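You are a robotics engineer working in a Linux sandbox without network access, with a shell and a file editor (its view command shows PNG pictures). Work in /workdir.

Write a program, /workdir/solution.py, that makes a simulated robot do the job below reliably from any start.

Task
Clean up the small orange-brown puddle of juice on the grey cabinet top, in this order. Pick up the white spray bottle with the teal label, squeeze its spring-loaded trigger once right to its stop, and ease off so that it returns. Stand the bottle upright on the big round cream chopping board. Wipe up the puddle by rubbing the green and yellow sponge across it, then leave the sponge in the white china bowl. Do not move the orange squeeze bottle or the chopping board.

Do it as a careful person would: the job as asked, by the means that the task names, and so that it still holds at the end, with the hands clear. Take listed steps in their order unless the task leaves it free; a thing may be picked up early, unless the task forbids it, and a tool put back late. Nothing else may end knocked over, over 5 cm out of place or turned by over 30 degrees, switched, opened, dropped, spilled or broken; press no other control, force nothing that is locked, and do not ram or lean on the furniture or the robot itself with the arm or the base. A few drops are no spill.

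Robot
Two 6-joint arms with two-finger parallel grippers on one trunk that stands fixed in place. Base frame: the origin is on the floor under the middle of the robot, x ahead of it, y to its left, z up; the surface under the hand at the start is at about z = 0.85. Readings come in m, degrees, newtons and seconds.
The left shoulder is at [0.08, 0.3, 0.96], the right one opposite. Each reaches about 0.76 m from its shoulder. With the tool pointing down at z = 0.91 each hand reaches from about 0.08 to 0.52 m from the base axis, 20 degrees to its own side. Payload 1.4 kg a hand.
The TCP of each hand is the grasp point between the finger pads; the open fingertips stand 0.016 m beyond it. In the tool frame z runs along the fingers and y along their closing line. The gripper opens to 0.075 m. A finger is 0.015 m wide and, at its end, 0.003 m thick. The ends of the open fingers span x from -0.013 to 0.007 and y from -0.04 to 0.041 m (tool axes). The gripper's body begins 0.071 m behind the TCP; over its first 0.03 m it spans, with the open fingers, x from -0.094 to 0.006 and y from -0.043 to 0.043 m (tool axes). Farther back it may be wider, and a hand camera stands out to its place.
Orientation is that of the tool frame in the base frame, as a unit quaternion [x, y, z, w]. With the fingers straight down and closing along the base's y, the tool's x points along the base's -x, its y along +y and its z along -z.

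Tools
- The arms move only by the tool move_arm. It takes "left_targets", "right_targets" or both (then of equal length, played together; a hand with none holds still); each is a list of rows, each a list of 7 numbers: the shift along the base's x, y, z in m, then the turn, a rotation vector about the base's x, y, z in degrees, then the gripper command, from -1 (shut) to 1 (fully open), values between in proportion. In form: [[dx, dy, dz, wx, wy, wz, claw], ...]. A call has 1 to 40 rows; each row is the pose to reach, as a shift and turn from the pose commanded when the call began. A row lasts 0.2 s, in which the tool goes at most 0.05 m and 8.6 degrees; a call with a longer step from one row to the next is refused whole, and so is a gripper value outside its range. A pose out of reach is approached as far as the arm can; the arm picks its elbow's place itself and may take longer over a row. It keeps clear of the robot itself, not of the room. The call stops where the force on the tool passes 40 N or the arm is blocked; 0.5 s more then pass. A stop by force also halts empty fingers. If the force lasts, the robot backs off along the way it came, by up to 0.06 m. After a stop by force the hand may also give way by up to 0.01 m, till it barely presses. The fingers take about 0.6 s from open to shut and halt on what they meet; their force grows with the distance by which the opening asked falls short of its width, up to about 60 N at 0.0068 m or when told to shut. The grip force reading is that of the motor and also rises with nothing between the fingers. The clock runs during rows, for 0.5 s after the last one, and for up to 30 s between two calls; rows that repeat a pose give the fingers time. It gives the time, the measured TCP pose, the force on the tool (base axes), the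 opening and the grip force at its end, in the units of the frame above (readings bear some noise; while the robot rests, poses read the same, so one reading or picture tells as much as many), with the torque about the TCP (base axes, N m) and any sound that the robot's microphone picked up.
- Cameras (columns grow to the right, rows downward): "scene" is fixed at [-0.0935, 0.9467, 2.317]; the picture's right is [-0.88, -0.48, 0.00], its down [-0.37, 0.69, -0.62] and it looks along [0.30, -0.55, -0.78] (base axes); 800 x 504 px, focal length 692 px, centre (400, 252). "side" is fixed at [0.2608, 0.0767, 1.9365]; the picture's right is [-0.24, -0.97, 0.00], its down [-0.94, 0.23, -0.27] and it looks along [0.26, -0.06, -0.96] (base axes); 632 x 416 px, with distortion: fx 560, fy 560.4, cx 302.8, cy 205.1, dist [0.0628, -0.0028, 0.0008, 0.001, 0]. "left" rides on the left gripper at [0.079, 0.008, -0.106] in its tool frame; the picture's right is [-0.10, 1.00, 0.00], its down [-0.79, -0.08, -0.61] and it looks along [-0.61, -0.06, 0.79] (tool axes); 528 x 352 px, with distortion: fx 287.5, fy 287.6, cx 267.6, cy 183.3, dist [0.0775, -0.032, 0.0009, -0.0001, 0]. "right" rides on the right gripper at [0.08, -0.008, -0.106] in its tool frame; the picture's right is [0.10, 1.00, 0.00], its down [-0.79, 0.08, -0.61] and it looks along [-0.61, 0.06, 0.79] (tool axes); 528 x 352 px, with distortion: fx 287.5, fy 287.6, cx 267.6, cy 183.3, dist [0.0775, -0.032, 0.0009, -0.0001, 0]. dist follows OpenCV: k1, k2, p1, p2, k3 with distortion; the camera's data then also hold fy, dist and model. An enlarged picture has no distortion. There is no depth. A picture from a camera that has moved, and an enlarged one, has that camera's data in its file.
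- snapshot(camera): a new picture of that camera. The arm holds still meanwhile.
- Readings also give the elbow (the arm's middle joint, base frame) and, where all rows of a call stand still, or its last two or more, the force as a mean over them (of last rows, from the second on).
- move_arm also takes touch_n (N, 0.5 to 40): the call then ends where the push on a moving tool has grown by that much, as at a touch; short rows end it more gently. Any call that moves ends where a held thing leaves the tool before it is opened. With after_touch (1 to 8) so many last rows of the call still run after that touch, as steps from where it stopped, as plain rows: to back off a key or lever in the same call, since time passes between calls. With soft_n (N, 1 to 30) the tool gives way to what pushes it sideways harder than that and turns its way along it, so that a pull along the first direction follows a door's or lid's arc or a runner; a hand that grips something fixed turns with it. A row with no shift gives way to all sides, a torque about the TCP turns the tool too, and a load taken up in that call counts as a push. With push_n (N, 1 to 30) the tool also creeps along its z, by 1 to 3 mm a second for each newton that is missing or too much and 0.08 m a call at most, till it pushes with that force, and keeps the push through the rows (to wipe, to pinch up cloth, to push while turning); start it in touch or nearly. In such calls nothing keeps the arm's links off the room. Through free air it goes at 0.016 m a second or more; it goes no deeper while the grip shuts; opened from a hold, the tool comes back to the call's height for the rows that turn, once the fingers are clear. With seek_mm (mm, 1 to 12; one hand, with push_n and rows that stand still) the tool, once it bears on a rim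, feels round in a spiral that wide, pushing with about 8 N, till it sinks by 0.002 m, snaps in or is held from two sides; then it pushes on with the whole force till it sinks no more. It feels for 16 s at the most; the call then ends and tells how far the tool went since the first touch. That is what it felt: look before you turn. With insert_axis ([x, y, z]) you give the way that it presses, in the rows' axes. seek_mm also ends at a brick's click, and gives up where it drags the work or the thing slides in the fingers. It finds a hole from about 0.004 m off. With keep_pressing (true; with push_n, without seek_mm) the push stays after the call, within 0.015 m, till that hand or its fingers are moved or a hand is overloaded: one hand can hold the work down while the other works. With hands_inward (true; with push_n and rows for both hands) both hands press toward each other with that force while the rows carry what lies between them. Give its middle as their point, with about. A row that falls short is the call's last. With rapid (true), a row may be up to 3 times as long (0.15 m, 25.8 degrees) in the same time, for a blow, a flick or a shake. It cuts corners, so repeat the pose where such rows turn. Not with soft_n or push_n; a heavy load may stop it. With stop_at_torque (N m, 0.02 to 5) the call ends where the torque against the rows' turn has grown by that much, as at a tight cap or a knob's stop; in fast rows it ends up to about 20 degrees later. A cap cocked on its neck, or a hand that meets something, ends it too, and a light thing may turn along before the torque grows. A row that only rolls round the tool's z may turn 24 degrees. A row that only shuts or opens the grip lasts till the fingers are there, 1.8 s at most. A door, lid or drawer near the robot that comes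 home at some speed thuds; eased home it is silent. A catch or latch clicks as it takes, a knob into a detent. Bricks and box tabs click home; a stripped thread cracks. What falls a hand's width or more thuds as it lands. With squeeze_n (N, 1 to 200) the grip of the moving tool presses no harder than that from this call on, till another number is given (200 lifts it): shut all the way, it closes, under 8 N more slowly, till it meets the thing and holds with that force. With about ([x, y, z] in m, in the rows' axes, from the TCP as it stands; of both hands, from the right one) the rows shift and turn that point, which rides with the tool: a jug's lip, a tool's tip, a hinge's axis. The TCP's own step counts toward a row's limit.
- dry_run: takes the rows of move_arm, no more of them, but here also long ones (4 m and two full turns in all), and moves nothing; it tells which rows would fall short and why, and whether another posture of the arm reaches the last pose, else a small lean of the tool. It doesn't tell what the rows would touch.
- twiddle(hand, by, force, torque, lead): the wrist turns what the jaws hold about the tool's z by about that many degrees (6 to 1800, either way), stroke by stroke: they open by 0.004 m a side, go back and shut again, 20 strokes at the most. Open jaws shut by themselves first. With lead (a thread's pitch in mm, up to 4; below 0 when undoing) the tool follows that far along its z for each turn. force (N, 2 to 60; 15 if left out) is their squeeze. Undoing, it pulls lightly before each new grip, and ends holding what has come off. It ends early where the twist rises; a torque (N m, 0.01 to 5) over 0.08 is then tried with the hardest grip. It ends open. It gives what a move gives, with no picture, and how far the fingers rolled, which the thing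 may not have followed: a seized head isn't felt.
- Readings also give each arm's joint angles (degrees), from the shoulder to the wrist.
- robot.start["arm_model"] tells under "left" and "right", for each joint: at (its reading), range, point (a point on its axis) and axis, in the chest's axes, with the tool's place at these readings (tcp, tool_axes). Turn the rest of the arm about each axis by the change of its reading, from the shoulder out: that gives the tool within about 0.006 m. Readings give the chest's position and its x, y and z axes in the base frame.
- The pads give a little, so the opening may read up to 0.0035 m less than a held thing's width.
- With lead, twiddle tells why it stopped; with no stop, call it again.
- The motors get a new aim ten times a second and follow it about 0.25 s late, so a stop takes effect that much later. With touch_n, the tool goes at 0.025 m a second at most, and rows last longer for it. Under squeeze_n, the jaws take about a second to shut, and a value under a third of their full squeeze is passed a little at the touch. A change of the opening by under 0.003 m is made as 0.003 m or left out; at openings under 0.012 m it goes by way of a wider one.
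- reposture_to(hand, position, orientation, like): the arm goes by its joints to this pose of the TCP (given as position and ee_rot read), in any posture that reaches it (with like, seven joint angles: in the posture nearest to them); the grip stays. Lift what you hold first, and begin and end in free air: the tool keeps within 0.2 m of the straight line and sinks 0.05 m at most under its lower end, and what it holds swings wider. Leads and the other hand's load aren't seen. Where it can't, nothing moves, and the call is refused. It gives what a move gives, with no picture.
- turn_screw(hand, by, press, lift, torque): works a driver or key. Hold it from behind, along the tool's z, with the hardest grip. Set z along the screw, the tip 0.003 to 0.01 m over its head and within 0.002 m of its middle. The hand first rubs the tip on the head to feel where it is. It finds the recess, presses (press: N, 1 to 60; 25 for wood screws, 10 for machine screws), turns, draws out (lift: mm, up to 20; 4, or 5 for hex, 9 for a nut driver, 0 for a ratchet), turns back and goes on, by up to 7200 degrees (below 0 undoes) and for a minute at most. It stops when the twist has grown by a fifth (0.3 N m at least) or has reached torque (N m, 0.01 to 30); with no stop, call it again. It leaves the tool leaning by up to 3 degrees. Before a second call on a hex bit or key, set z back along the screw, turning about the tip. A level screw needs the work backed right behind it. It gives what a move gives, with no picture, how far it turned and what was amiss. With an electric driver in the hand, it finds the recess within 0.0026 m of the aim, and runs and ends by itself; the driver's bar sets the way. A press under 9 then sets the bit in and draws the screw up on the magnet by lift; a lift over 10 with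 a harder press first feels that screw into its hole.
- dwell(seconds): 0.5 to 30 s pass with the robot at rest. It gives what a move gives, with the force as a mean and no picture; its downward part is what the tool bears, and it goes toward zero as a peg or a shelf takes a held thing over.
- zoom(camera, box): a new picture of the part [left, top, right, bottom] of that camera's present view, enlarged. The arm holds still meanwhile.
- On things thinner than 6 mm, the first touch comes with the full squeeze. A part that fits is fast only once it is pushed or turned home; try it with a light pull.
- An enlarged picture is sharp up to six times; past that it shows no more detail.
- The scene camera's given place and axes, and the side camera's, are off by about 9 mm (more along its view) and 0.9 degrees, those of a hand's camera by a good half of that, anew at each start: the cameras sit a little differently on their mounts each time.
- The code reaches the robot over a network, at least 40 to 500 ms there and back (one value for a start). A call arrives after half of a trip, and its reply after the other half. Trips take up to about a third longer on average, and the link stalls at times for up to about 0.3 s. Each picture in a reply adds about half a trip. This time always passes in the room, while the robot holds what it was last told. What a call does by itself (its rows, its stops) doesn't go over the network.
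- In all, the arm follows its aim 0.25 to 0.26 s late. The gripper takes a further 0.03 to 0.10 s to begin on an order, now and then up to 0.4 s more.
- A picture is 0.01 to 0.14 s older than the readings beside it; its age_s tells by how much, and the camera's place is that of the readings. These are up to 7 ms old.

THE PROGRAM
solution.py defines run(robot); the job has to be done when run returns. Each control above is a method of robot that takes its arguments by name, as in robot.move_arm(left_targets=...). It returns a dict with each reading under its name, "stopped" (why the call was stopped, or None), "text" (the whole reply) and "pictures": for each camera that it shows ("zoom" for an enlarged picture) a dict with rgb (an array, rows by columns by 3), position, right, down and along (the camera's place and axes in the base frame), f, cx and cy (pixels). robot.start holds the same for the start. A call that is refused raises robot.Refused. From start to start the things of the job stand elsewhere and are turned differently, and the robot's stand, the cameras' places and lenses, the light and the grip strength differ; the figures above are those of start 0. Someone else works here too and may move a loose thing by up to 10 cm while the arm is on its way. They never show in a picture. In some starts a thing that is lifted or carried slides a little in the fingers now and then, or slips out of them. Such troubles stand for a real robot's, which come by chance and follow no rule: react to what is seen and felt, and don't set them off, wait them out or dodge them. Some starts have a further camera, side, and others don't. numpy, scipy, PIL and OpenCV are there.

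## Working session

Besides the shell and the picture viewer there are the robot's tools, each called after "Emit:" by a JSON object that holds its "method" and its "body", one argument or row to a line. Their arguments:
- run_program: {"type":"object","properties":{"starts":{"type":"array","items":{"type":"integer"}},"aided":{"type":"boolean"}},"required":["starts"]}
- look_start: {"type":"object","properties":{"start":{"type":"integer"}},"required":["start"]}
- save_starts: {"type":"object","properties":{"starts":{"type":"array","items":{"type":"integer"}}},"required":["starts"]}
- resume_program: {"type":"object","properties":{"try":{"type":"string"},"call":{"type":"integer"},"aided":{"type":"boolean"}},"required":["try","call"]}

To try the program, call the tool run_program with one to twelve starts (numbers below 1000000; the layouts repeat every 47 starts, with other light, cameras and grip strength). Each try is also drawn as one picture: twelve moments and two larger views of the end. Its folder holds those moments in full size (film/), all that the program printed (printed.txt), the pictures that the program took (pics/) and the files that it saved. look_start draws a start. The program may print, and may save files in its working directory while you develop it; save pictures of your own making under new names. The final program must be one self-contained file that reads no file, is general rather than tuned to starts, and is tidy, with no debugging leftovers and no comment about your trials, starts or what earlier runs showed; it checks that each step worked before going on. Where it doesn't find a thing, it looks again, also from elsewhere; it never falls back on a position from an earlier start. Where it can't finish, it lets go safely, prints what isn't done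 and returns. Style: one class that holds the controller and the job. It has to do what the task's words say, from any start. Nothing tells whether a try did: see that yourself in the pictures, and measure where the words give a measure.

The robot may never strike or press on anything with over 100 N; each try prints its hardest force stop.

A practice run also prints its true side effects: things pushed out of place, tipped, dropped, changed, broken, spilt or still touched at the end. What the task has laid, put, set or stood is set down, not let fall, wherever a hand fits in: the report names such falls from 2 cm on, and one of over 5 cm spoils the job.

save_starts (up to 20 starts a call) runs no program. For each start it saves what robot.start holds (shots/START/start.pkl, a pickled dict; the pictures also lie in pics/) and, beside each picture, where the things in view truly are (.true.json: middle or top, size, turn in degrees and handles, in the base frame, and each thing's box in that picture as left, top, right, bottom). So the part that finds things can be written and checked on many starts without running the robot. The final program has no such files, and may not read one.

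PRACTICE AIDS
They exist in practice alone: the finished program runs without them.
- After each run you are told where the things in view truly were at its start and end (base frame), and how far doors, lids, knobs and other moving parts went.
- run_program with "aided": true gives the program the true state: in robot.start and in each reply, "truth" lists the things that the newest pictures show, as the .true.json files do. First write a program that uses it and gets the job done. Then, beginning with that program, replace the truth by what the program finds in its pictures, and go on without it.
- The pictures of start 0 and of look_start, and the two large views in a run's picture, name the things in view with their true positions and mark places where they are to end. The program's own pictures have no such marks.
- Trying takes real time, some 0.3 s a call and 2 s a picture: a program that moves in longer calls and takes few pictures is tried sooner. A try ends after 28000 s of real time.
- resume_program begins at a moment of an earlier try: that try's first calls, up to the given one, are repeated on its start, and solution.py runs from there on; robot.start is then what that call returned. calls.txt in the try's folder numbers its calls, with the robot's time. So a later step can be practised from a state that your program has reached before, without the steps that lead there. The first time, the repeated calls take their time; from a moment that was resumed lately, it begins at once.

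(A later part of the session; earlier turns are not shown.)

```bash
cd /workdir && ls runs | tail -8; cat lg.sh; cat src/z_debug.py; ./lg.sh 028 20 75
```

```text
024_start43
024_start44
024_start45
024_start46
025_start44
026_start44
027_start44
028_start44
#!/bin/bash
# lg.sh run from to [all]
awk -v a=$2 -v b=$3 '$1>=a && $1<=b' $(ls -d runs/$1* | head -1)/log.txt | grep -v "travel\|close_in\|< release\|< realign\|< step_clear" | sed 's/ dq \[[^]]*\]//; s/  */ /g; s/spray bottle/B/g; s/squeeze bottle/O/g; s/\b0\.\([0-9]\)/.\1/g; s/ w .075 .[0-9]//' | cut -c1-200


# ======================= DEBUG APPENDIX (not in the final program)
import time as _t, json as _json, pickle as _pk, traceback as _tb, os as _os
np.set_printoptions(suppress=True, linewidth=250, precision=3)
_LOG = [None]; _C = [None]; _T = {}; _D = [0]; _N = [0]
def _log(*a):
    if _LOG[0] is None: _LOG[0] = open('log.txt', 'w')
    print('%3d' % _N[0], ' ' * _D[0] + ' '.join(str(x) for x in a), file=_LOG[0], flush=True)
def _f(x):
    if isinstance(x, np.ndarray):
        if x.shape == (4, 4):
            if abs(x[2, 2]) > .9 and x[2, 2] > 0: e = rotation_of(x).as_euler('ZYX', degrees=True); k = 'o'
            else: e = (rotation_of(x).as_euler('ZXY', degrees=True) - (0, 0, 90))[[0, 2, 1]]; k = 't'
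            return '<%.4f %.4f %.4f %s %.0f %.0f %.0f>' % (*x[:3, 3], k, *e)
        return str(np.round(x, 3 if np.abs(x).max(initial=0) < 5 else 0)).replace('. ', ' ') if x.size <= 6 else 'arr%s' % (x.shape,)
    if isinstance(x, (tuple, list)): return '(' + ','.join(_f(y) for y in x[:5]) + ')'
    if isinstance(x, dict): return 'view' if 'rgb' in x else '{' + ','.join(k + ':' + _f(v) for k, v in x.items()) + '}'
    if isinstance(x, float): return '%.4g' % x
    return str(x)
_NM = {BOTTLE: 'spray bottle', SPONGE: 'sponge', SAUCE: 'chilli squeeze bottle', BOWL: 'china bowl', BOARD: 'chopping board'}
def _true(n):
    t = _T.get(_NM[n])
    if not t: return ''
    s = 'TRUE %s yaw %s tilt %s' % (t['centre'], t.get('yaw'), t.get('tilt'))
    if 'corners' in t:
        k = np.array(t['corners'])[:, :2]; e = max([k[1] - k[0], k[2] - k[1]], key=norm); s = 'TRUE %s yaw %.0f top %s' % (t['centre'], np.degrees(np.arctan2(e[1], e[0])) % 180, t.get('top_z'))
    if n == BOTTLE and 'spray bottle trigger' in _T: s += ' trig %s' % _T['spray bottle trigger']['now']
    return s
def _wrap(name, enter=True):
    fn = getattr(Cleaner, name)
    def w(self, *a, **k):
        if enter: _log('>', name, *map(_f, a))
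        _D[0] += 1; t0 = _t.process_time()
        try: r = fn(self, *a, **k)
        finally: _D[0] -= 1
        dt = _t.process_time() - t0
        tr = [_true(x) for x in a if isinstance(x, str) and x in _NM] if name in ('spot', 'sight_of') else []
        _log('<', name, *([] if enter else [_f(x) for x in a if isinstance(x, str)]), '=', _f(r), *tr, '%.0fs' % dt if dt > 3 else '')
        return r
    setattr(Cleaner, name, w)
for _n in 'prepare pick_bottle squeeze_trigger stand_on_board pick_sponge wipe move_aside put_in_bowl let_go realign travel close_in release step_clear stand_up'.split():
    if hasattr(Cleaner, _n): _wrap(_n)
for _n in 'spot sight_of head_grasps sponge_grasps calibrate take_hold juice_left sponge_is_in_bowl bottle_is_on_board locate_puddle trigger_angle'.split():
    if hasattr(Cleaner, _n): _wrap(_n, False)
_route = Cleaner.route
def _r(self, hand, goal):
    t0 = _t.process_time(); c = _route(self, hand, goal)
    if c is None: _log('route NONE', self.clearance(hand, np.array([self.aim[hand], goal])))
    else:
        g = self.clearance(hand, np.vstack([np.linspace(a, b, 20) for a, b in zip(c, c[1:])])); _log('route gaps %.3f %.3f %.3f' % (g[0], g.min(), g[-1]), '%.1fs' % (_t.process_time() - t0))
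    return c
Cleaner.route = _r
_fs = finger_shift
def finger_shift(views):
    r = _fs(views); _log('fingers %.2f' % r[0], r[1] * 1000); return r
_track = track
def track(view, shape, pose, reach):
    r = _track(view, shape, pose, reach); im = view['rgb'].copy()
    for p, col in ((pose, (255, 255, 0)), (r[1], (255, 0, 255))):
        if p is not None:
            for u in project(view, carry(p, outline(view, shape, p)[0])): im[int(round(u[1])), int(round(u[0]))] = col
    im[cv2.Canny(hidden_map(view, 9) * 255, 50, 100) > 0] = (0, 255, 0)
    _log('track %.2f' % r[0])
    cv2.imwrite('fit_%03d.png' % _N[0], im[..., ::-1])
    _pk.dump((dict(view, maps={}), shape['colour'], pose, reach), open('fit_%03d.pkl' % _N[0], 'wb'))
    return r
_jt = juice_on_top
def juice_on_top(view, grid):
    j, s = _jt(view, grid)
    if grid.shape[0] < 70:
        im = view['rgb'].copy(); im[cv2.Canny(hidden_map(view, 9) * 255, 50, 100) > 0] = (0, 255, 0)
        m = grid.mean(axis=(0, 1)); near = norm(grid - m, axis=-1) < .055
        cv2.polylines(im, [project(view, lathe((0, .055)) + m).astype(np.int32)], True, (255, 0, 255))
        for u in project(view, grid[(cv2.blur(j, (3, 3)) > .15) & near & s]): im[int(u[1]), int(u[0])] = (255, 0, 0)
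        cv2.imwrite('wet_%03d.png' % _N[0], im[..., ::-1]); _log('wetview seen %.2f max %.2f' % (s[near].mean(), cv2.blur(j, (3, 3))[near].max()), view['grey'])
    return j, s
class _Spy:
    def __init__(s, r):
        s.r = r; s.start = r.start; s.Refused = r.Refused
        if NOSIDE: s.start = dict(r.start, pictures={k: v for k, v in r.start['pictures'].items() if k != 'side'})
        for t in r.start.get('truth', []): _T[t['name']] = t
    def __getattr__(s, n):
        def w(**k):
            o = getattr(s.r, n)(**k); _N[0] += 1
            for t in o.get('truth', []): _T[t['name']] = t
            for h, (nm, it) in _C[0].held.items():
                for t in o.get('truth', []) if n != 'move_arm' else []:
                    if t['name'] == _NM[nm]: _log('INTOOL', nm, np.round(1000 * carry(inv(_C[0].tool(h) @ it), np.array(t['centre']))), 'z', t['centre'][2], 'tilt', t.get('tilt'))
            if n == 'move_arm':
                h = 'left' if 'left_targets' in k else 'right'; c = _C[0]; old = c.now; c.now = o
                ex = [l for l in o['text'].split('\n') if not l.startswith(('left_', 'right_', 'chest', 'time_s')) and ('allow a turn' not in l or 'reach' in l)]
                _log('.', o['time_s'], h[0], len(k[h + '_targets']), _f(c.tool(h)), 'e', np.round((place_of(c.tool(h)) - place_of(c.aimed(h))) * 1000).astype(int), 'dq', np.round(c.joints(h) - c.aim[h], 1), 'F%.0f' % norm(o[h + '_ft_force']), 'lag%.0f' % (1000 * norm(place_of(c.command[h]) + k[h + '_targets'][-1][:3] - place_of(c.tool(h)))), 'w', o[h + '_grip_width'], o[h + '_gripper_force'], ex or '')
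                c.now = old
            return o
        return w
_print = print
def print(*a, **k):
    if a[0] == 'Stopping:': _log(_tb.format_exc())
    _print(*a, **k)
def run(robot):
    c = _C[0] = Cleaner(_Spy(robot))
    try: c.work()
    except Exception: _log(_tb.format_exc()); print(_tb.format_exc()[-600:])
    _log('END', c.to_do, 'mount', _f(c.mount), 'offset', _f(c.offset), 'cpu %.0f' % _t.process_time())
 20 track .77
 20 < sight_of right B = <.6284 -.0660 .8863 o 26 -0 2> TRUE [.654, -.077, .985] yaw -151.0 tilt 0 trig -.0 
 21 . 51.9 r 10 <.6319 -.0722 1.1405 t 26 -8 1> e [-1 -1 0] F6 lag5 
 22 track .75
 22 < sight_of right B = <.6376 -.0638 .8810 o 27 -2 1> TRUE [.654, -.077, .985] yaw -151.0 tilt 0 trig -.0 
 23 . 53.0 r 1 <.6339 -.0713 1.1338 t 27 -10 1> e [ 0 -1 -1] F3 lag8 
 24 track .78
 24 < sight_of right B = <.6396 -.0668 .8813 o 27 -2 1> TRUE [.654, -.077, .985] yaw -151.0 tilt 0 trig -.0 
 24 > realign [-.018 .01 .031]
 25 . 54.7 r 2 <.6337 -.0700 1.1327 t 27 -10 1> e [ 0 0 -2] F2 lag7 w .0239 50.8 
 25 < take_hold right B = True 
 26 . 58.2 r 12 <.6381 -.0688 1.1359 t 27 -1 2> e [ 4 1 -54] F4 lag151 w .0238 51.6 ['stops so far: 1', 'stopped in row 12 (right hand): the arm was blocked; the commanded pose is now the measured one
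 26 < pick_bottle = right 
 26 > squeeze_trigger right
 27 INTOOL B [ 17. -16. 139.] z .989 tilt 8
 27 track .76
 27 < sight_of right B = <.6021 -.0790 .8868 o 27 7 2> TRUE [.638, -.082, .989] yaw -154.0 tilt 8 trig -.0 
 28 . 60.9 r 9 <.6100 -.0719 1.2056 t 26 -5 2> e [ 9 3 16] F11 lag76 w .0239 51.3 ['stops so far: 1']
 28 route gaps .038 .038 .066 .0s
 29 . 64.3 l 14 <.5672 .0220 1.0895 t -64 -15 -0> e [0 0 0] F4 lag3 ['stops so far: 1']
 30 INTOOL B [ 17. -16. 133.] z 1.052 tilt 5
 30 track .78
 30 < sight_of left B = <.6068 -.0786 .9114 o 30 5 2> TRUE [.619, -.083, 1.052] yaw -155.0 tilt 5 trig -.0 
 31 . 67.2 l 10 <.6126 -.0312 1.1107 t -60 -14 -4> e [0 0 0] F11 lag4 ['stops so far: 1']
 32 INTOOL B [ 17. -16. 133.] z 1.052 tilt 5
 32 track .81
 32 < sight_of left B = <.6102 -.0824 .9132 o 29 4 1> TRUE [.619, -.083, 1.052] yaw -155.0 tilt 5 trig -.0 
 33 . 68.2 l 1 <.6145 -.0347 1.1115 t -61 -14 -4> e [ 0 0 -1] F7 lag4 ['stops so far: 1']
 34 INTOOL B [ 17. -16. 133.] z 1.052 tilt 5
 34 track .79
 34 < sight_of left B = <.6115 -.0835 .9130 o 28 4 1> TRUE [.619, -.083, 1.052] yaw -155.0 tilt 5 trig -.0 
 35 . 70.4 l 6 <.6322 -.0677 1.1232 t -62 -14 -3> e [-2 1 1] F9 lag6 ['stops so far: 1']
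 36 INTOOL B [ 17. -16. 133.] z 1.052 tilt 5
 36 track .71
 36 < sight_of left B = <.6111 -.0864 .9134 o 28 4 0> TRUE [.619, -.083, 1.052] yaw -155.0 tilt 5 trig -.0 
 37 . 71.9 l 2 <.6304 -.0696 1.1232 t -62 -14 -4> e [-3 -1 1] F7 lag7 w .0528 44.9 ['heard: click', 'stops so far: 1']
 38 . 73.5 l 2 <.6339 -.0655 1.1238 t -61 -14 -4> e [0 3 1] F0 lag8 w .0749 .0 ['stops so far: 1']
 39 . 76.1 l 10 <.5794 .0304 1.0889 t -62 -14 -4> e [ 1 0 -5] F5 lag8 w .0749 .1 ['stops so far: 1']
 40 INTOOL B [ 18. -16. 133.] z 1.051 tilt 5
 40 track .79
 40 < squeeze_trigger = None 
 40 route gaps .066 .038 .038 .0s
 41 . 80.0 l 14 <.3047 .2802 1.0596 t -5 28 0> e [-2 2 0] F5 lag4 w .0749 .0 ['stops so far: 1']
 41 > stand_on_board right
 42 INTOOL B [ 18. -16. 133.] z 1.051 tilt 5
 42 track .75
 42 < sight_of right B = <.5891 -.0749 .9522 o 26 3 1> TRUE [.619, -.081, 1.051] yaw -154.0 tilt 5 trig -.0 
 43 . 85.2 r 21 <.6051 .1530 1.1809 t 38 -2 2> e [ 9 -21 -9] F8 lag106 w .0238 51.1 ['right hand out of reach, approached as far as the arm can: row 19 (row 19: the arm is stretched; short by .005 m a
 44 INTOOL B [ 3. -24. 109.] z 1.006 tilt 9
 44 < spot board = (.8596,<.6639 .2337 .8500 o -1 0 0>) TRUE [.68, .232, .858] yaw 177.0 tilt 0 
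 44 < stand_on_board = (left,right) 
 44 > stand_on_board right
 45 INTOOL B [ 3. -24. 109.] z 1.006 tilt 9
 45 track .59
 45 < sight_of right B = <.5705 .1331 .9437 o 38 8 1> TRUE [.601, .123, 1.006] yaw -142.0 tilt 9 trig -.0 
 46 . 86.5 r 5 <.5986 .1469 1.2183 t 38 -7 2> e [ 4 -17 28] F21 lag77 w .0239 50.8 ['right hand out of reach, approached as far as the arm can: row 1 (row 1: the arm is stretched; short by .012 m and 
 47 INTOOL B [ -3. -24. 73.] z 1.006 tilt 10
 47 < spot board = (.8418,<.6639 .2337 .8500 o -0 0 0>) TRUE [.68, .232, .858] yaw 177.0 tilt 0 
 47 < stand_on_board = (left,right) 
 47 > stand_on_board right
 48 INTOOL B [ -3. -24. 73.] z 1.006 tilt 10
 48 track .82
 48 < sight_of right B = <.5870 .1480 .9553 o 39 1 2> TRUE [.601, .124, 1.006] yaw -142.0 tilt 10 trig -.0 
 49 . 89.0 r 5 <.5966 .1588 1.1916 t 40 -9 1> e [ 2 -5 -9] F13 lag112 w .0239 50.7 ['stops so far: 3, the hardest at 40 N']
 50 INTOOL B [ 13. -23. 164.] z 1.06 tilt 3
 50 < spot board = (.8827,<.6642 .2341 .8500 o 0 0 0>) TRUE [.68, .232, .858] yaw 177.0 tilt 0 
 51 . 93.5 r 16 <.5963 .1610 1.1514 t 40 -9 2> e [ 1 -3 -10] F5 lag15 w .0239 50.9 ['stops so far: 4, the hardest at 40 N', 'stopped in row 16 (right hand): the arm was blocked; the commanded pose is 
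 51 > release right [ 0 0 -1.] .1
 52 . 94.7 r 2 <.5969 .1600 1.1514 t 40 -9 2> e [ 1 -1 0] F4 lag1 w .0378 .8 ['stops so far: 4, the hardest at 40 N']
 53 . 95.9 r 2 <.5970 .1597 1.1515 t 39 -9 2> e [ 1 -1 0] F7 lag1 w .0749 .1 ['stops so far: 4, the hardest at 40 N']
 54 . 98.3 r 9 <.5195 .0993 1.1331 t 40 -8 2> e [ 0 1 -3] F7 lag7 w .0749 .0 ['stops so far: 4, the hardest at 40 N']
 54 < stand_on_board = (left,right) 
 55 < spot B = (.7617,<.5983 .1513 .8660 o 38 0 0>) TRUE [.619, .144, 1.001] yaw -139.0 tilt 0 trig -.0 
 55 route gaps .049 .034 .034 .0s
 56 . 102.2 r 13 <.2950 -.2221 1.0612 t 18 28 -0> e [-1 1 2] F3 lag6 w .0749 .2 ['stops so far: 4, the hardest at 40 N']
 57 < spot board = (.8684,<.6646 .2341 .8500 o 0 0 0>) TRUE [.68, .232, .858] yaw 177.0 tilt 0 
 57 < spot B = (.7538,<.5983 .1513 .8660 o 38 0 0>) TRUE [.619, .144, 1.001] yaw -139.0 tilt 0 trig -.0 
 57 < bottle_is_on_board = True 
 57 > pick_sponge right
 58 < spot sponge = (.7071,<.4684 -.2479 .8660 o 137 0 0>) TRUE [.486, -.247, .867] yaw 134 top .883 
 59 < spot O = (.831,<.4622 -.3566 .8500 o -4 0 0>) TRUE [.483, -.353, .956] yaw -80.0 tilt 1 
 59 < spot bowl = (.7696,<.6685 -.2603 .8500 o -2 0 0>) TRUE [.687, -.259, .878] yaw 79.0 tilt 0 
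 59 < sponge_grasps right = (.1962,<.0000 .0000 .0080 t -180 44 0>,[-.239 0 -.971]) 
 59 route gaps .034 .034 .040 .0s
 60 . 106.3 r 12 <.4432 -.2211 .9340 t -43 44 0> e [2 1 1] F1 lag2 w .0749 .2 ['stops so far: 4, the hardest at 40 N']
 61 < spot sponge = (0,<.4679 -.2407 .8660 o 133 0 0>) TRUE [.486, -.247, .867] yaw 134 top .883 
 62 < spot sponge = (0,<.4726 -.2442 .8660 o 133 0 0>) TRUE [.486, -.247, .867] yaw 134 top .883 
 63 track .92
 63 < sight_of right sponge = <.4878 -.2319 .8828 o 132 0 -6> TRUE [.486, -.247, .867] yaw 134 top .883 
 64 . 108.3 r 4 <.4699 -.2147 .9300 t -48 44 6> e [1 2 1] F5 lag4 w .0749 .0 ['stops so far: 4, the hardest at 40 N']
 65 . 109.3 r 2 <.4678 -.2178 .9269 t -49 44 5> e [-1 -1 -2] F3 lag2 w .0749 .0 ['stops so far: 4, the hardest at 40 N']
 66 track .94
 66 < sight_of right sponge = <.4877 -.2337 .8814 o 132 -0 -5> TRUE [.486, -.247, .867] yaw 134 top .883 
 67 . 111.3 r 6 <.4865 -.2354 .8910 t -49 44 5> e [-1 -1 2] F2 lag10 w .0749 .1 ['stops so far: 4, the hardest at 40 N']
 68 track .89
 68 < sight_of right sponge = <.4846 -.2362 .8785 o 132 -1 -6> TRUE [.486, -.247, .867] yaw 134 top .883 
 69 . 112.3 r 1 <.4806 -.2391 .8846 t -49 45 5> e [-3 -2 -2] F4 lag3 w .0749 .0 ['stops so far: 4, the hardest at 40 N']
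 70 . 113.3 r 2 <.4857 -.2366 .8888 t -48 44 6> e [2 0 2] F3 lag5 w .0749 .0 ['stops so far: 4, the hardest at 40 N']
 71 track .86
 71 < sight_of right sponge = <.4840 -.2368 .8809 o 131 0 -6> TRUE [.486, -.247, .867] yaw 134 top .883 
 72 . 118.3 r 2 <.4875 -.2362 .8924 t -48 44 7> e [4 1 6] F1 lag2 w .0338 8.6 ['stops so far: 4, the hardest at 40 N']
 72 < take_hold right sponge = True 
 73 . 119.9 r 5 <.4700 -.2243 .9170 t -48 45 6> e [1 1 1] F4 lag7 w .0325 8.4 ['stops so far: 4, the hardest at 40 N']
 73 < pick_sponge = None 
 73 > wipe right arr(364, 3) 4
 73 route gaps .028 .028 .031 .1s
 74 . 123.5 r 12 <.4652 -.1335 .9184 t -30 45 6> e [ 0 0 -1] F3 lag6 w .0325 8.6 ['stops so far: 4, the hardest at 40 N']
 75 . 125.3 r 6 <.4654 -.1328 .8925 t -29 44 7> e [0 1 8] F4 lag15 w .0327 9.3 ['stops so far: 4, the hardest at 40 N']
```

```bash
cd /workdir && grep -n "stopped in row\|out of reach" runs/028_start44/log.txt | cut -c1-900; sed -n 26,29p runs/028_start44/calls.txt | cut -c1-1500
```

```text
84: 26  . 58.2 r 12 <0.6381 -0.0688 1.1359 t 27 -1 2> e [  4   1 -54] dq [-0.   2.   1.2  5.3  0.1  0.4] F4 lag151 w 0.0238 51.6 ['stops so far: 1', 'stopped in row 12 (right hand): the arm was blocked; the commanded pose is now the measured one']
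126: 43  . 85.2 r 21 <0.6051 0.1530 1.1809 t 38 -2 2> e [  9 -21  -9] dq [ -1.9   4.6 -14.7  18.   -0.    1.2] F8 lag106 w 0.0238 51.1 ['right hand out of reach, approached as far as the arm can: row 19 (row 19: the arm is stretched; short by 0.005 m and 0.0 degrees)', 'stops so far: 2', 'stopped in row 20 (right hand): the arm was blocked; the commanded pose is now the measured one']
136: 46  . 86.5 r 5 <0.5986 0.1469 1.2183 t 38 -7 2> e [  4 -17  28] dq [ -1.1   3.3 -15.5  14.5   0.7   1. ] F21 lag77 w 0.0239 50.8 ['right hand out of reach, approached as far as the arm can: row 1 (row 1: the arm is stretched; short by 0.012 m and 1.0 degrees)', 'stops so far: 3, the hardest at 40 N', 'stopped in row 1 (right hand): the force on the tool passed its limit at 40 N (the readings are from after the stop); the commanded pose is now the measured one']
149: 51  . 93.5 r 16 <0.5963 0.1610 1.1514 t 40 -9 2> e [  1  -3 -10] dq [-0.3 -0.4  1.7 -0.1  0.1  0.8] F5 lag15 w 0.0239 50.9 ['stops so far: 4, the hardest at 40 N', 'stopped in row 16 (right hand): the arm was blocked; the commanded pose is now the measured one']
26 58.2 s move_arm
27 58.3 s snapshot
28 60.9 s move_arm
29 64.3 s move_arm
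```

```bash
cd /workdir && for d in runs/0[12]*; do [ -f $d/log.txt ] && awk -v d=$d '/take_hold .* spray bottle = True/{getline; print d, $0}' $d/log.txt; done | sed 's/  */ /g; s/runs\///' | cut -c1-210 | tail -70
```

```text
012_start8 26 . 59.9 r 6 <0.6290 -0.1120 1.1217 t 41 3 -1> e [-1 -1 -4] dq [-0.1 -0.1 0.8 -0.3 0. -0. ] F8 lag80 w 0.0239 57.7 
012_start9 24 . 52.3 l 6 <0.6540 -0.0596 1.1010 t -7 1 1> e [ 0 0 -4] dq [-0. -0. 0.6 -0.1 -0.1 -0.2] F18 lag84 w 0.024 50.0 
013_start11 22 . 53.3 r 6 <0.5954 -0.1064 1.1321 t -4 1 3> e [ 1 0 -4] dq [ 0. 0.3 0.5 -0.8 0.1 0. ] F12 lag84 w 0.0238 60.3 
013_start12 22 . 54.3 r 6 <0.6581 -0.0802 1.1051 t 12 5 -2> e [-1 -1 -5] dq [ 0. -0.1 0.6 0.2 0.1 -0.1] F14 lag90 w 0.024 58.7 
013_start14 25 . 59.2 r 6 <0.6879 -0.0423 1.1240 t 10 -4 2> e [-2 1 -5] dq [ 0. -0.3 1.1 -0.2 -0.5 0.3] F15 lag91 w 0.0239 57.5 
013_start17 30 . 54.5 l 6 <0.6559 -0.1287 1.1026 t -53 -5 -1> e [ 0 -1 -7] dq [-0.1 0.4 -0.1 0.8 0. 0.1] F24 lag97 w 0.024 56.0 
013_start18 24 . 53.8 r 6 <0.6890 -0.0904 1.1125 t 38 -7 1> e [-1 0 -3] dq [-0. 0. 0.7 -0.8 -0.1 -0.2] F12 lag93 w 0.0239 50.3 
013_start19 28 . 63.2 l 6 <0.6990 -0.0699 1.1086 t -35 -13 2> e [ 0 0 -6] dq [ 0. 0.1 0.9 -0.7 -0. -0. ] F10 lag120 w 0.024 51.8 
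013_start25 26 . 53.2 l 6 <0.6365 -0.0568 1.1275 t -62 -10 3> e [ 1 1 -2] dq [ 0.1 -0. 0.7 -0.7 -0. 0.3] F15 lag91 w 0.0238 55.7 
013_start26 22 . 55.3 r 6 <0.6287 -0.0516 1.1228 t 39 -4 -1> e [ 0 -1 -5] dq [-0. 0.1 0.8 -0.6 0.1 -0.2] F9 lag93 w 0.0239 52.2 
015_start13 26 . 56.8 r 12 <0.6604 -0.0614 1.1502 t 9 -2 3> e [ 2 1 -18] dq [-0.1 0.8 0.6 0.9 -0.2 0.8] F11 lag114 w 0.0239 53.6 
015_start15 47 . 68.0 r 12 <0.6568 -0.0824 1.1337 t 29 -0 -0> e [ 1 0 -20] dq [-0. 0.8 0.7 1.2 0. -0. ] F12 lag118 w 0.0239 59.6 
015_start16 24 . 64.0 r 12 <0.6114 -0.1194 1.1919 t -25 3 10> e [ 2 0 22] dq [ -0.1 -3. 5.4 -11.1 0.1 0.4] F2 lag30 w 0.0 36.5 ['stopped in row 10 (right hand): the held thing left the tool; the commanded pose 
015_start16 39 . 89.8 r 12 <0.6006 -0.1277 1.1615 t -25 6 2> e [ 2 1 -10] dq [-0.1 0.3 1. -0.3 -0.3 0.3] F16 lag61 w 0.0238 54.0 
015_start20 24 . 51.8 l 12 <0.6155 -0.1026 1.1650 t -48 3 -5> e [ 0 0 -13] dq [-0. -0.3 1.9 0.2 -0.4 -0.1] F20 lag97 w 0.0238 51.8 
015_start21 24 . 51.3 r 12 <0.6426 -0.0917 1.1520 t 6 -1 2> e [ 2 2 -18] dq [-0.1 0.8 0.5 1.2 -0.6 0.1] F15 lag110 w 0.0238 60.0 
015_start22 22 . 53.4 r 12 <0.6389 -0.0730 1.1342 t 70 1 4> e [ 0 1 -10] dq [ 0.1 0.3 0.7 0.6 -0. -0.2] F23 lag61 w 0.024 51.1 
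015_start23 24 . 56.3 r 12 <0.5773 -0.1180 1.1693 t 74 5 -7> e [ 2 3 10] dq [ 0.2 -2.3 5.1 -10. -0.8 0.4] F1 lag30 w 0.0 44.3 ['stopped in row 10 (right hand): the held thing left the tool; the commanded pose i
015_start23 39 . 79.2 r 12 <0.5620 -0.1206 1.1516 t 71 8 0> e [-2 0 -6] dq [ 0. -0.2 1. 0.5 0.2 -0.5] F16 lag48 w 0.0238 57.8 
015_start24 22 . 62.3 r 12 <0.6453 -0.1460 1.1461 t -27 3 -0> e [ 1 -2 -8] dq [-0.2 0.3 0.3 1. -0.2 0.1] F11 lag64 w 0.024 53.1 
015_start27 22 . 49.1 l 12 <0.6477 0.0306 1.1637 t -4 4 -1> e [ 0 1 -13] dq [ 0.2 -0.2 1.8 0.1 0.2 0.1] F17 lag90 w 0.0239 54.3 
015_start28 24 . 60.7 r 12 <0.6374 -0.0792 1.1570 t -22 1 0> e [-1 0 -8] dq [-0. -0.3 1.4 0.3 -0.1 0.4] F16 lag64 w 0.0238 60.2 
015_start29 28 . 59.8 r 12 <0.6471 -0.1136 1.1406 t 59 5 3> e [ -1 -1 -11] dq [-0. 0.2 0.7 1.2 -0. -0.2] F13 lag67 w 0.0239 55.8 
016_start21 22 . 43.5 r 12 <0.6365 -0.0936 1.1539 t 6 3 1> e [ -1 1 -14] dq [ 0. 0.3 0.9 0.9 -0.2 0.2] F13 lag103 w 0.024 59.8 
016_start27 22 . 40.5 l 12 <0.6429 0.0323 1.1619 t -3 4 -1> e [ -1 1 -11] dq [ 0.1 -0.3 1.6 0.3 0.2 -0. ] F16 lag87 w 0.0239 54.3 
016_start47 22 . 48.0 l 13 <0.6101 -0.1025 1.1025 t -83 -5 -8> e [-1 1 12] dq [ 0.1 -0.6 0.1 -2.1 0.2 0.1] F10 lag50 w 0.0238 60.5 
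016_start48 22 . 50.5 r 12 <0.6970 -0.1245 1.1540 t 12 6 1> e [ -1 0 -11] dq [-0.1 -0. 1.1 0.5 -0.3 0.2] F24 lag96 w 0.0238 50.5 
016_start49 20 . 38.7 r 12 <0.5780 -0.1237 1.1437 t 57 11 3> e [ 0 -1 -10] dq [ 0. 0.4 0.4 1. 0.4 -0.2] F15 lag61 w 0.0239 56.8 
016_start50 20 . 41.3 r 12 <0.6504 -0.1177 1.1474 t 69 -0 -0> e [ 1 0 -8] dq [ 0. 0.1 0.8 0.8 0.4 -0.4] F18 lag57 w 0.0238 60.4 
016_start51 22 . 51.0 r 12 <0.7051 -0.0456 1.1369 t 13 -1 2> e [ 0 1 -15] dq [-0. 0.3 0.9 0.9 -0.4 0.2] F16 lag104 w 0.024 54.7 
016_start57 24 . 47.2 l 13 <0.6968 -0.0066 1.0954 t -3 6 6> e [ 2 0 13] dq [ 0.1 0.1 -0.9 -1.7 -0.3 -0.1] F12 lag66 w 0.0238 58.9 
016_start58 24 . 55.6 r 12 <0.5980 -0.1060 1.1677 t -3 6 0> e [ 0 0 -9] dq [-0.1 0.2 0.6 0.6 -0.5 0.2] F16 lag77 w 0.0239 60.0 
016_start62 45 . 88.6 r 12 <0.6580 -0.0838 1.1290 t 27 0 0> e [ 2 -1 -23] dq [-0.2 1. 1.2 0.7 -0.1 -0. ] F13 lag120 w 0.0239 59.7 
017_start47 20 . 46.6 l 12 <0.6088 -0.1001 1.1075 t -82 -2 -7> e [-1 2 19] dq [ 0.1 1.3 -5.8 2.3 0.2 0.5] F7 lag43 w 0.0238 59.6 
017_start48 22 . 49.9 r 12 <0.6969 -0.1243 1.1535 t 12 5 1> e [ 0 0 -12] dq [-0.1 0.2 0.6 1. -0.2 0. ] F16 lag96 w 0.0238 50.5 
017_start57 24 . 47.1 l 13 <0.6969 -0.0052 1.0889 t -3 7 6> e [2 1 5] dq [ 0.2 -0.3 0.4 -1.4 -0.2 -0. ] F6 lag73 w 0.0238 58.9 
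018_start60 24 . 65.5 r 12 <0.6560 -0.0689 1.1543 t 12 2 3> e [ 0 -1 -11] dq [-0.3 0.1 0.6 1. -0.5 0.5] F19 lag102 w 0.0239 54.1 
018_start60 59 . 124.3 r 12 <0.6163 -0.0109 1.1471 t 26 2 3> e [ 1 0 -18] dq [-0. 0.6 0.9 0.8 0. 0.5] F10 lag113 w 0.0239 54.1 
018_start63 22 . 63.4 r 12 <0.6025 -0.1185 1.1602 t -25 2 3> e [ 1 0 -9] dq [-0.1 0.2 0.9 0.4 -0.4 0. ] F19 lag66 w 0.0239 54.4 
018_start63 41 . 90.3 r 12 <0.5880 -0.1114 1.1603 t -6 9 2> e [ -1 0 -10] dq [-0. -0.1 1.4 -0.1 -0.3 0.1] F13 lag74 w 0.0239 53.7 
018_start67 24 . 61.0 l 12 <0.6152 -0.0996 1.1654 t -49 -2 -5> e [ 1 1 -13] dq [ 0.1 0.1 1. 0.9 0.1 -0.2] F19 lag98 w 0.0238 51.6 
018_start67 60 . 122.6 l 12 <0.6094 0.0919 1.1606 t -49 9 -4> e [ 0 0 -11] dq [-0. 0.6 -0.2 2. -0.2 0.2] F15 lag75 w 0.0238 51.9 
018_start69 24 . 60.9 r 12 <0.6403 -0.0753 1.1364 t 69 1 4> e [ 1 0 -11] dq [-0.1 0.4 0.8 0.6 -0.1 -0.1] F23 lag63 w 0.0239 51.2 
018_start71 26 . 72.9 r 12 <0.6413 -0.1434 1.1454 t -26 6 -1> e [-1 -1 -9] dq [-0.2 -0.2 1.1 0.9 -0.5 0.5] F15 lag65 w 0.0238 53.3 
018_start75 26 . 63.9 r 12 <0.6378 -0.0799 1.1567 t -23 1 1> e [ 0 0 -9] dq [-0. 0. 0.9 0.7 0. 0.2] F19 lag65 w 0.0237 60.0 
019_start52 48 . 130.5 r 12 <0.7067 -0.0532 1.1243 t 23 3 -2> e [ 1 -1 -19] dq [-0.1 0.5 1.5 0.3 0.1 -0.2] F13 lag108 w 0.0239 54.0 
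019_start69 48 . 126.5 r 12 <0.6387 -0.0744 1.1401 t 70 1 4> e [-1 0 -7] dq [0. 0.1 0.5 1. 0.1 0. ] F15 lag58 w 0.0239 51.1 
019_start71 49 . 140.4 r 12 <0.6441 -0.1440 1.1419 t -26 3 -0> e [ 1 0 -12] dq [-0.1 0.4 0.9 0.6 -0.5 0.6] F11 lag72 w 0.0238 52.6 
020_start53 23 . 55.6 r 12 <0.6868 -0.0851 1.1472 t 6 -1 -1> e [ 0 0 -13] dq [-0. 0.3 0.8 0.9 -0.1 0.2] F13 lag107 w 0.0238 58.3 
020_start54 24 . 52.3 r 12 <0.6928 -0.1421 1.1516 t -1 2 2> e [ -1 -1 -14] dq [-0. 0.1 1.1 0.8 0.1 0.3] F21 lag95 w 0.0238 55.7 
020_start55 24 . 59.0 r 12 <0.6323 -0.1108 1.1603 t 38 2 0> e [ 0 0 -10] dq [ 0.1 0.2 0.5 1.2 0.4 -0.2] F11 lag94 w 0.0238 58.5 
020_start56 20 . 43.0 r 12 <0.6374 -0.0633 1.1428 t -1 1 -0> e [ 1 0 -18] dq [-0. 0.8 0.7 1. 0. 0.2] F11 lag104 w 0.0239 50.3 
020_start59 24 . 53.6 r 12 <0.6583 -0.0832 1.1431 t 12 6 -2> e [ -1 -1 -13] dq [-0. 0.2 0.9 0.7 0.1 -0.1] F15 lag95 w 0.0238 59.5 
020_start61 24 . 59.9 r 12 <0.6893 -0.0425 1.1638 t 2 -7 1> e [ 1 1 -9] dq [ 0.1 0.5 -0.4 1.7 0.1 0.2] F24 lag96 w 0.0238 57.4 
020_start64 25 . 60.6 r 12 <0.6544 -0.1304 1.1620 t -43 -3 2> e [ 3 2 -7] dq [ 0. 1.1 -0.9 0.9 -0.3 0. ] F22 lag50 w 0.0239 55.8 
020_start65 26 . 65.6 r 12 <0.6909 -0.0900 1.1419 t 38 -4 1> e [ 0 0 -18] dq [-0. 0.4 1.3 0.7 -0.1 -0. ] F9 lag111 w 0.0239 50.0 
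020_start66 24 . 65.6 r 12 <0.6843 -0.0751 1.1574 t -22 -8 1> e [ 2 1 -10] dq [-0.1 0.1 1. 0.9 -0.5 0.3] F14 lag74 w 0.0239 51.8 
020_start70 29 . 60.6 r 12 <0.5738 -0.1209 1.1536 t 74 5 -1> e [-1 0 -5] dq [ 0. -0.2 0.9 0.1 0.1 -0.2] F13 lag47 w 0.0238 58.2 
020_start72 24 . 62.6 l 12 <0.6359 -0.0603 1.1629 t -68 -8 2> e [ 2 0 -10] dq [ 0.1 0.2 0.7 0.6 -0.2 0.1] F9 lag80 w 0.0239 56.1 
020_start73 27 . 71.9 r 12 <0.6289 -0.0535 1.1630 t 41 -0 -1> e [ 0 0 -6] dq [-0. 0.2 0.2 0.7 0.1 -0.2] F14 lag99 w 0.0238 52.4 
021_start5 24 . 51.4 r 12 <0.7070 -0.0516 1.1173 t 24 -0 -2> e [ 2 2 -26] dq [ 0.2 1.2 0.9 0.8 0.2 -0.2] F12 lag125 w 0.024 53.6 
021_start5 47 . 78.9 r 12 <0.6928 -0.0524 1.1201 t 30 -0 -1> e [ 2 -1 -23] dq [-0.1 0.9 1. 1. 0.1 -0.3] F13 lag128 w 0.024 54.2 
021_start54 24 . 54.1 r 12 <0.6937 -0.1419 1.1523 t -1 3 1> e [ 0 0 -13] dq [-0. 0.3 0.7 0.9 0.1 0.2] F7 lag94 w 0.0238 55.8 
021_start61 22 . 58.5 r 12 <0.6866 -0.0437 1.1612 t 2 -6 2> e [ 1 2 -12] dq [ 0.1 0.3 0.9 0.4 -0.2 0.1] F22 lag94 w 0.0238 57.0 
021_start66 24 . 64.9 r 12 <0.6856 -0.0753 1.1572 t -22 -8 1> e [ 2 1 -11] dq [-0.1 0.4 0.6 0.9 -0.3 0.5] F17 lag75 w 0.0239 51.5 
022_start5 27 . 47.9 r 12 <0.7095 -0.0580 1.1179 t 24 -1 -2> e [ 4 -1 -25] dq [-0.2 1.3 1. 0.3 -0.1 -0.1] F15 lag124 w 0.024 54.2 
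022_start61 20 . 48.4 r 12 <0.6867 -0.0416 1.1631 t 2 -3 2> e [ 1 1 -11] dq [-0. 0.3 0.6 0.9 -0.1 0.2] F17 lag93 w 0.0238 57.4 
022_start65 23 . 53.9 r 12 <0.6882 -0.0914 1.1408 t 35 -1 2> e [ 0 1 -17] dq [0.1 0.2 1.5 0.5 0.3 0.1] F19 lag107 w 0.0239 49.8 
022_start66 23 . 52.6 l 12 <0.6959 -0.0645 1.1430 t -32 -11 2> e [ 3 0 -18] dq [0.1 0.5 0.7 1.2 0. 0.1] F7 lag111 w 0.0239 51.5 
028_start44 26 . 58.2 r 12 <0.6381 -0.0688 1.1359 t 27 -1 2> e [ 4 1 -54] dq [-0. 2. 1.2 5.3 0.1 0.4] F4 lag151 w 0.0238 51.6 ['stops so far: 1', 'stopped in row 12 (right hand): the arm was blocked; the comman
```

```bash
cd /workdir && grep -r "blocked" runs/*/log.txt runs/*/printed.txt | sed 's/  */ /g; s/runs\///; s/the commanded pose is now the measured one//' | cut -c1-260 | head -40; ls runs/028_start44 | head -30; ls runs/028_start44/film
```

```text
011_start2/log.txt: 34 . 61.0 l 2 <0.5420 -0.1218 1.1305 t -74 -1 -3> e [ 4 0 -38] dq [ 0.1 1.4 1.1 4.5 -0.2 0.5] F3 w 0.0238 57.3 ['stops so far: 1', 'stopped in row 2 (left hand): the arm was blocked; ']
013_start11/log.txt: 43 . 88.1 r 6 <0.5598 0.1732 1.1509 t 41 -1 3> e [-2 1 9] dq [ 0.1 -0.4 0. -1. -0. 0.2] F10 lag105 w 0.0238 60.5 ['stops so far: 1', 'stopped in row 6 (right hand): the arm was blocked; ']
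013_start11/log.txt: 49 . 95.1 r 6 <0.5632 0.1742 1.1513 t 41 -4 3> e [2 3 9] dq [ 0.1 -0.4 2.8 -7. -0. -0.1] F3 lag69 w 0.0238 59.8 ['stops so far: 2', 'stopped in row 6 (right hand): the arm was blocked; ']
013_start11/log.txt: 55 . 102.0 r 6 <0.5683 0.1789 1.1518 t 41 -7 3> e [ 7 7 10] dq [ 0. 1.2 2.9 -11.6 0. -0. ] F1 lag69 w 0.0238 59.7 ['stops so far: 3', 'stopped in row 6 (right hand): the arm was blocked; ']
020_start66/log.txt: 44 . 104.7 r 16 <0.5959 0.1577 1.1430 t 33 -12 3> e [-1 1 14] dq [ 0.1 -0. -0.5 -2.4 -0.3 -0.1] F2 lag12 w 0.0239 51.4 ['stops so far: 1', 'stopped in row 16 (right hand): the arm was blocked; ']
028_start44/log.txt: 26 . 58.2 r 12 <0.6381 -0.0688 1.1359 t 27 -1 2> e [ 4 1 -54] dq [-0. 2. 1.2 5.3 0.1 0.4] F4 lag151 w 0.0238 51.6 ['stops so far: 1', 'stopped in row 12 (right hand): the arm was blocked; ']
028_start44/log.txt: 43 . 85.2 r 21 <0.6051 0.1530 1.1809 t 38 -2 2> e [ 9 -21 -9] dq [ -1.9 4.6 -14.7 18. -0. 1.2] F8 lag106 w 0.0238 51.1 ['right hand out of reach, approached as far as the arm can: row 19 (row 19: the arm is stretched; short by 0.005 m and 
028_start44/log.txt: 51 . 93.5 r 16 <0.5963 0.1610 1.1514 t 40 -9 2> e [ 1 -3 -10] dq [-0.3 -0.4 1.7 -0.1 0.1 0.8] F5 lag15 w 0.0239 50.9 ['stops so far: 4, the hardest at 40 N', 'stopped in row 16 (right hand): the arm was blocked; ']
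026_start44/printed.txt:stopped in row 4 (right hand): the arm was blocked;  stopped in row 4 (right hand): the arm was blocked; the commanded pose is now the measured one
027_start44/printed.txt:stopped in row 21 (right hand): the arm was blocked;  stopped in row 21 (right hand): the arm was blocked; the commanded pose is now the measured one
calls.txt
film
film.png
fit_016.pkl
fit_016.png
fit_018.pkl
fit_018.png
fit_020.pkl
fit_020.png
fit_022.pkl
fit_022.png
fit_024.pkl
fit_024.png
fit_027.pkl
fit_027.png
fit_030.pkl
fit_030.png
fit_032.pkl
fit_032.png
fit_034.pkl
fit_034.png
fit_036.pkl
fit_036.png
fit_040.pkl
fit_040.png
fit_042.pkl
fit_042.png
fit_045.pkl
fit_045.png
fit_048.pkl
00_0s.png
01_23s.png
02_45s.png
03_58s.png
04_70s.png
05_85s.png
06_108s.png
07_125s.png
08_143s.png
09_165s.png
10_187s.png
11_200s.png
```

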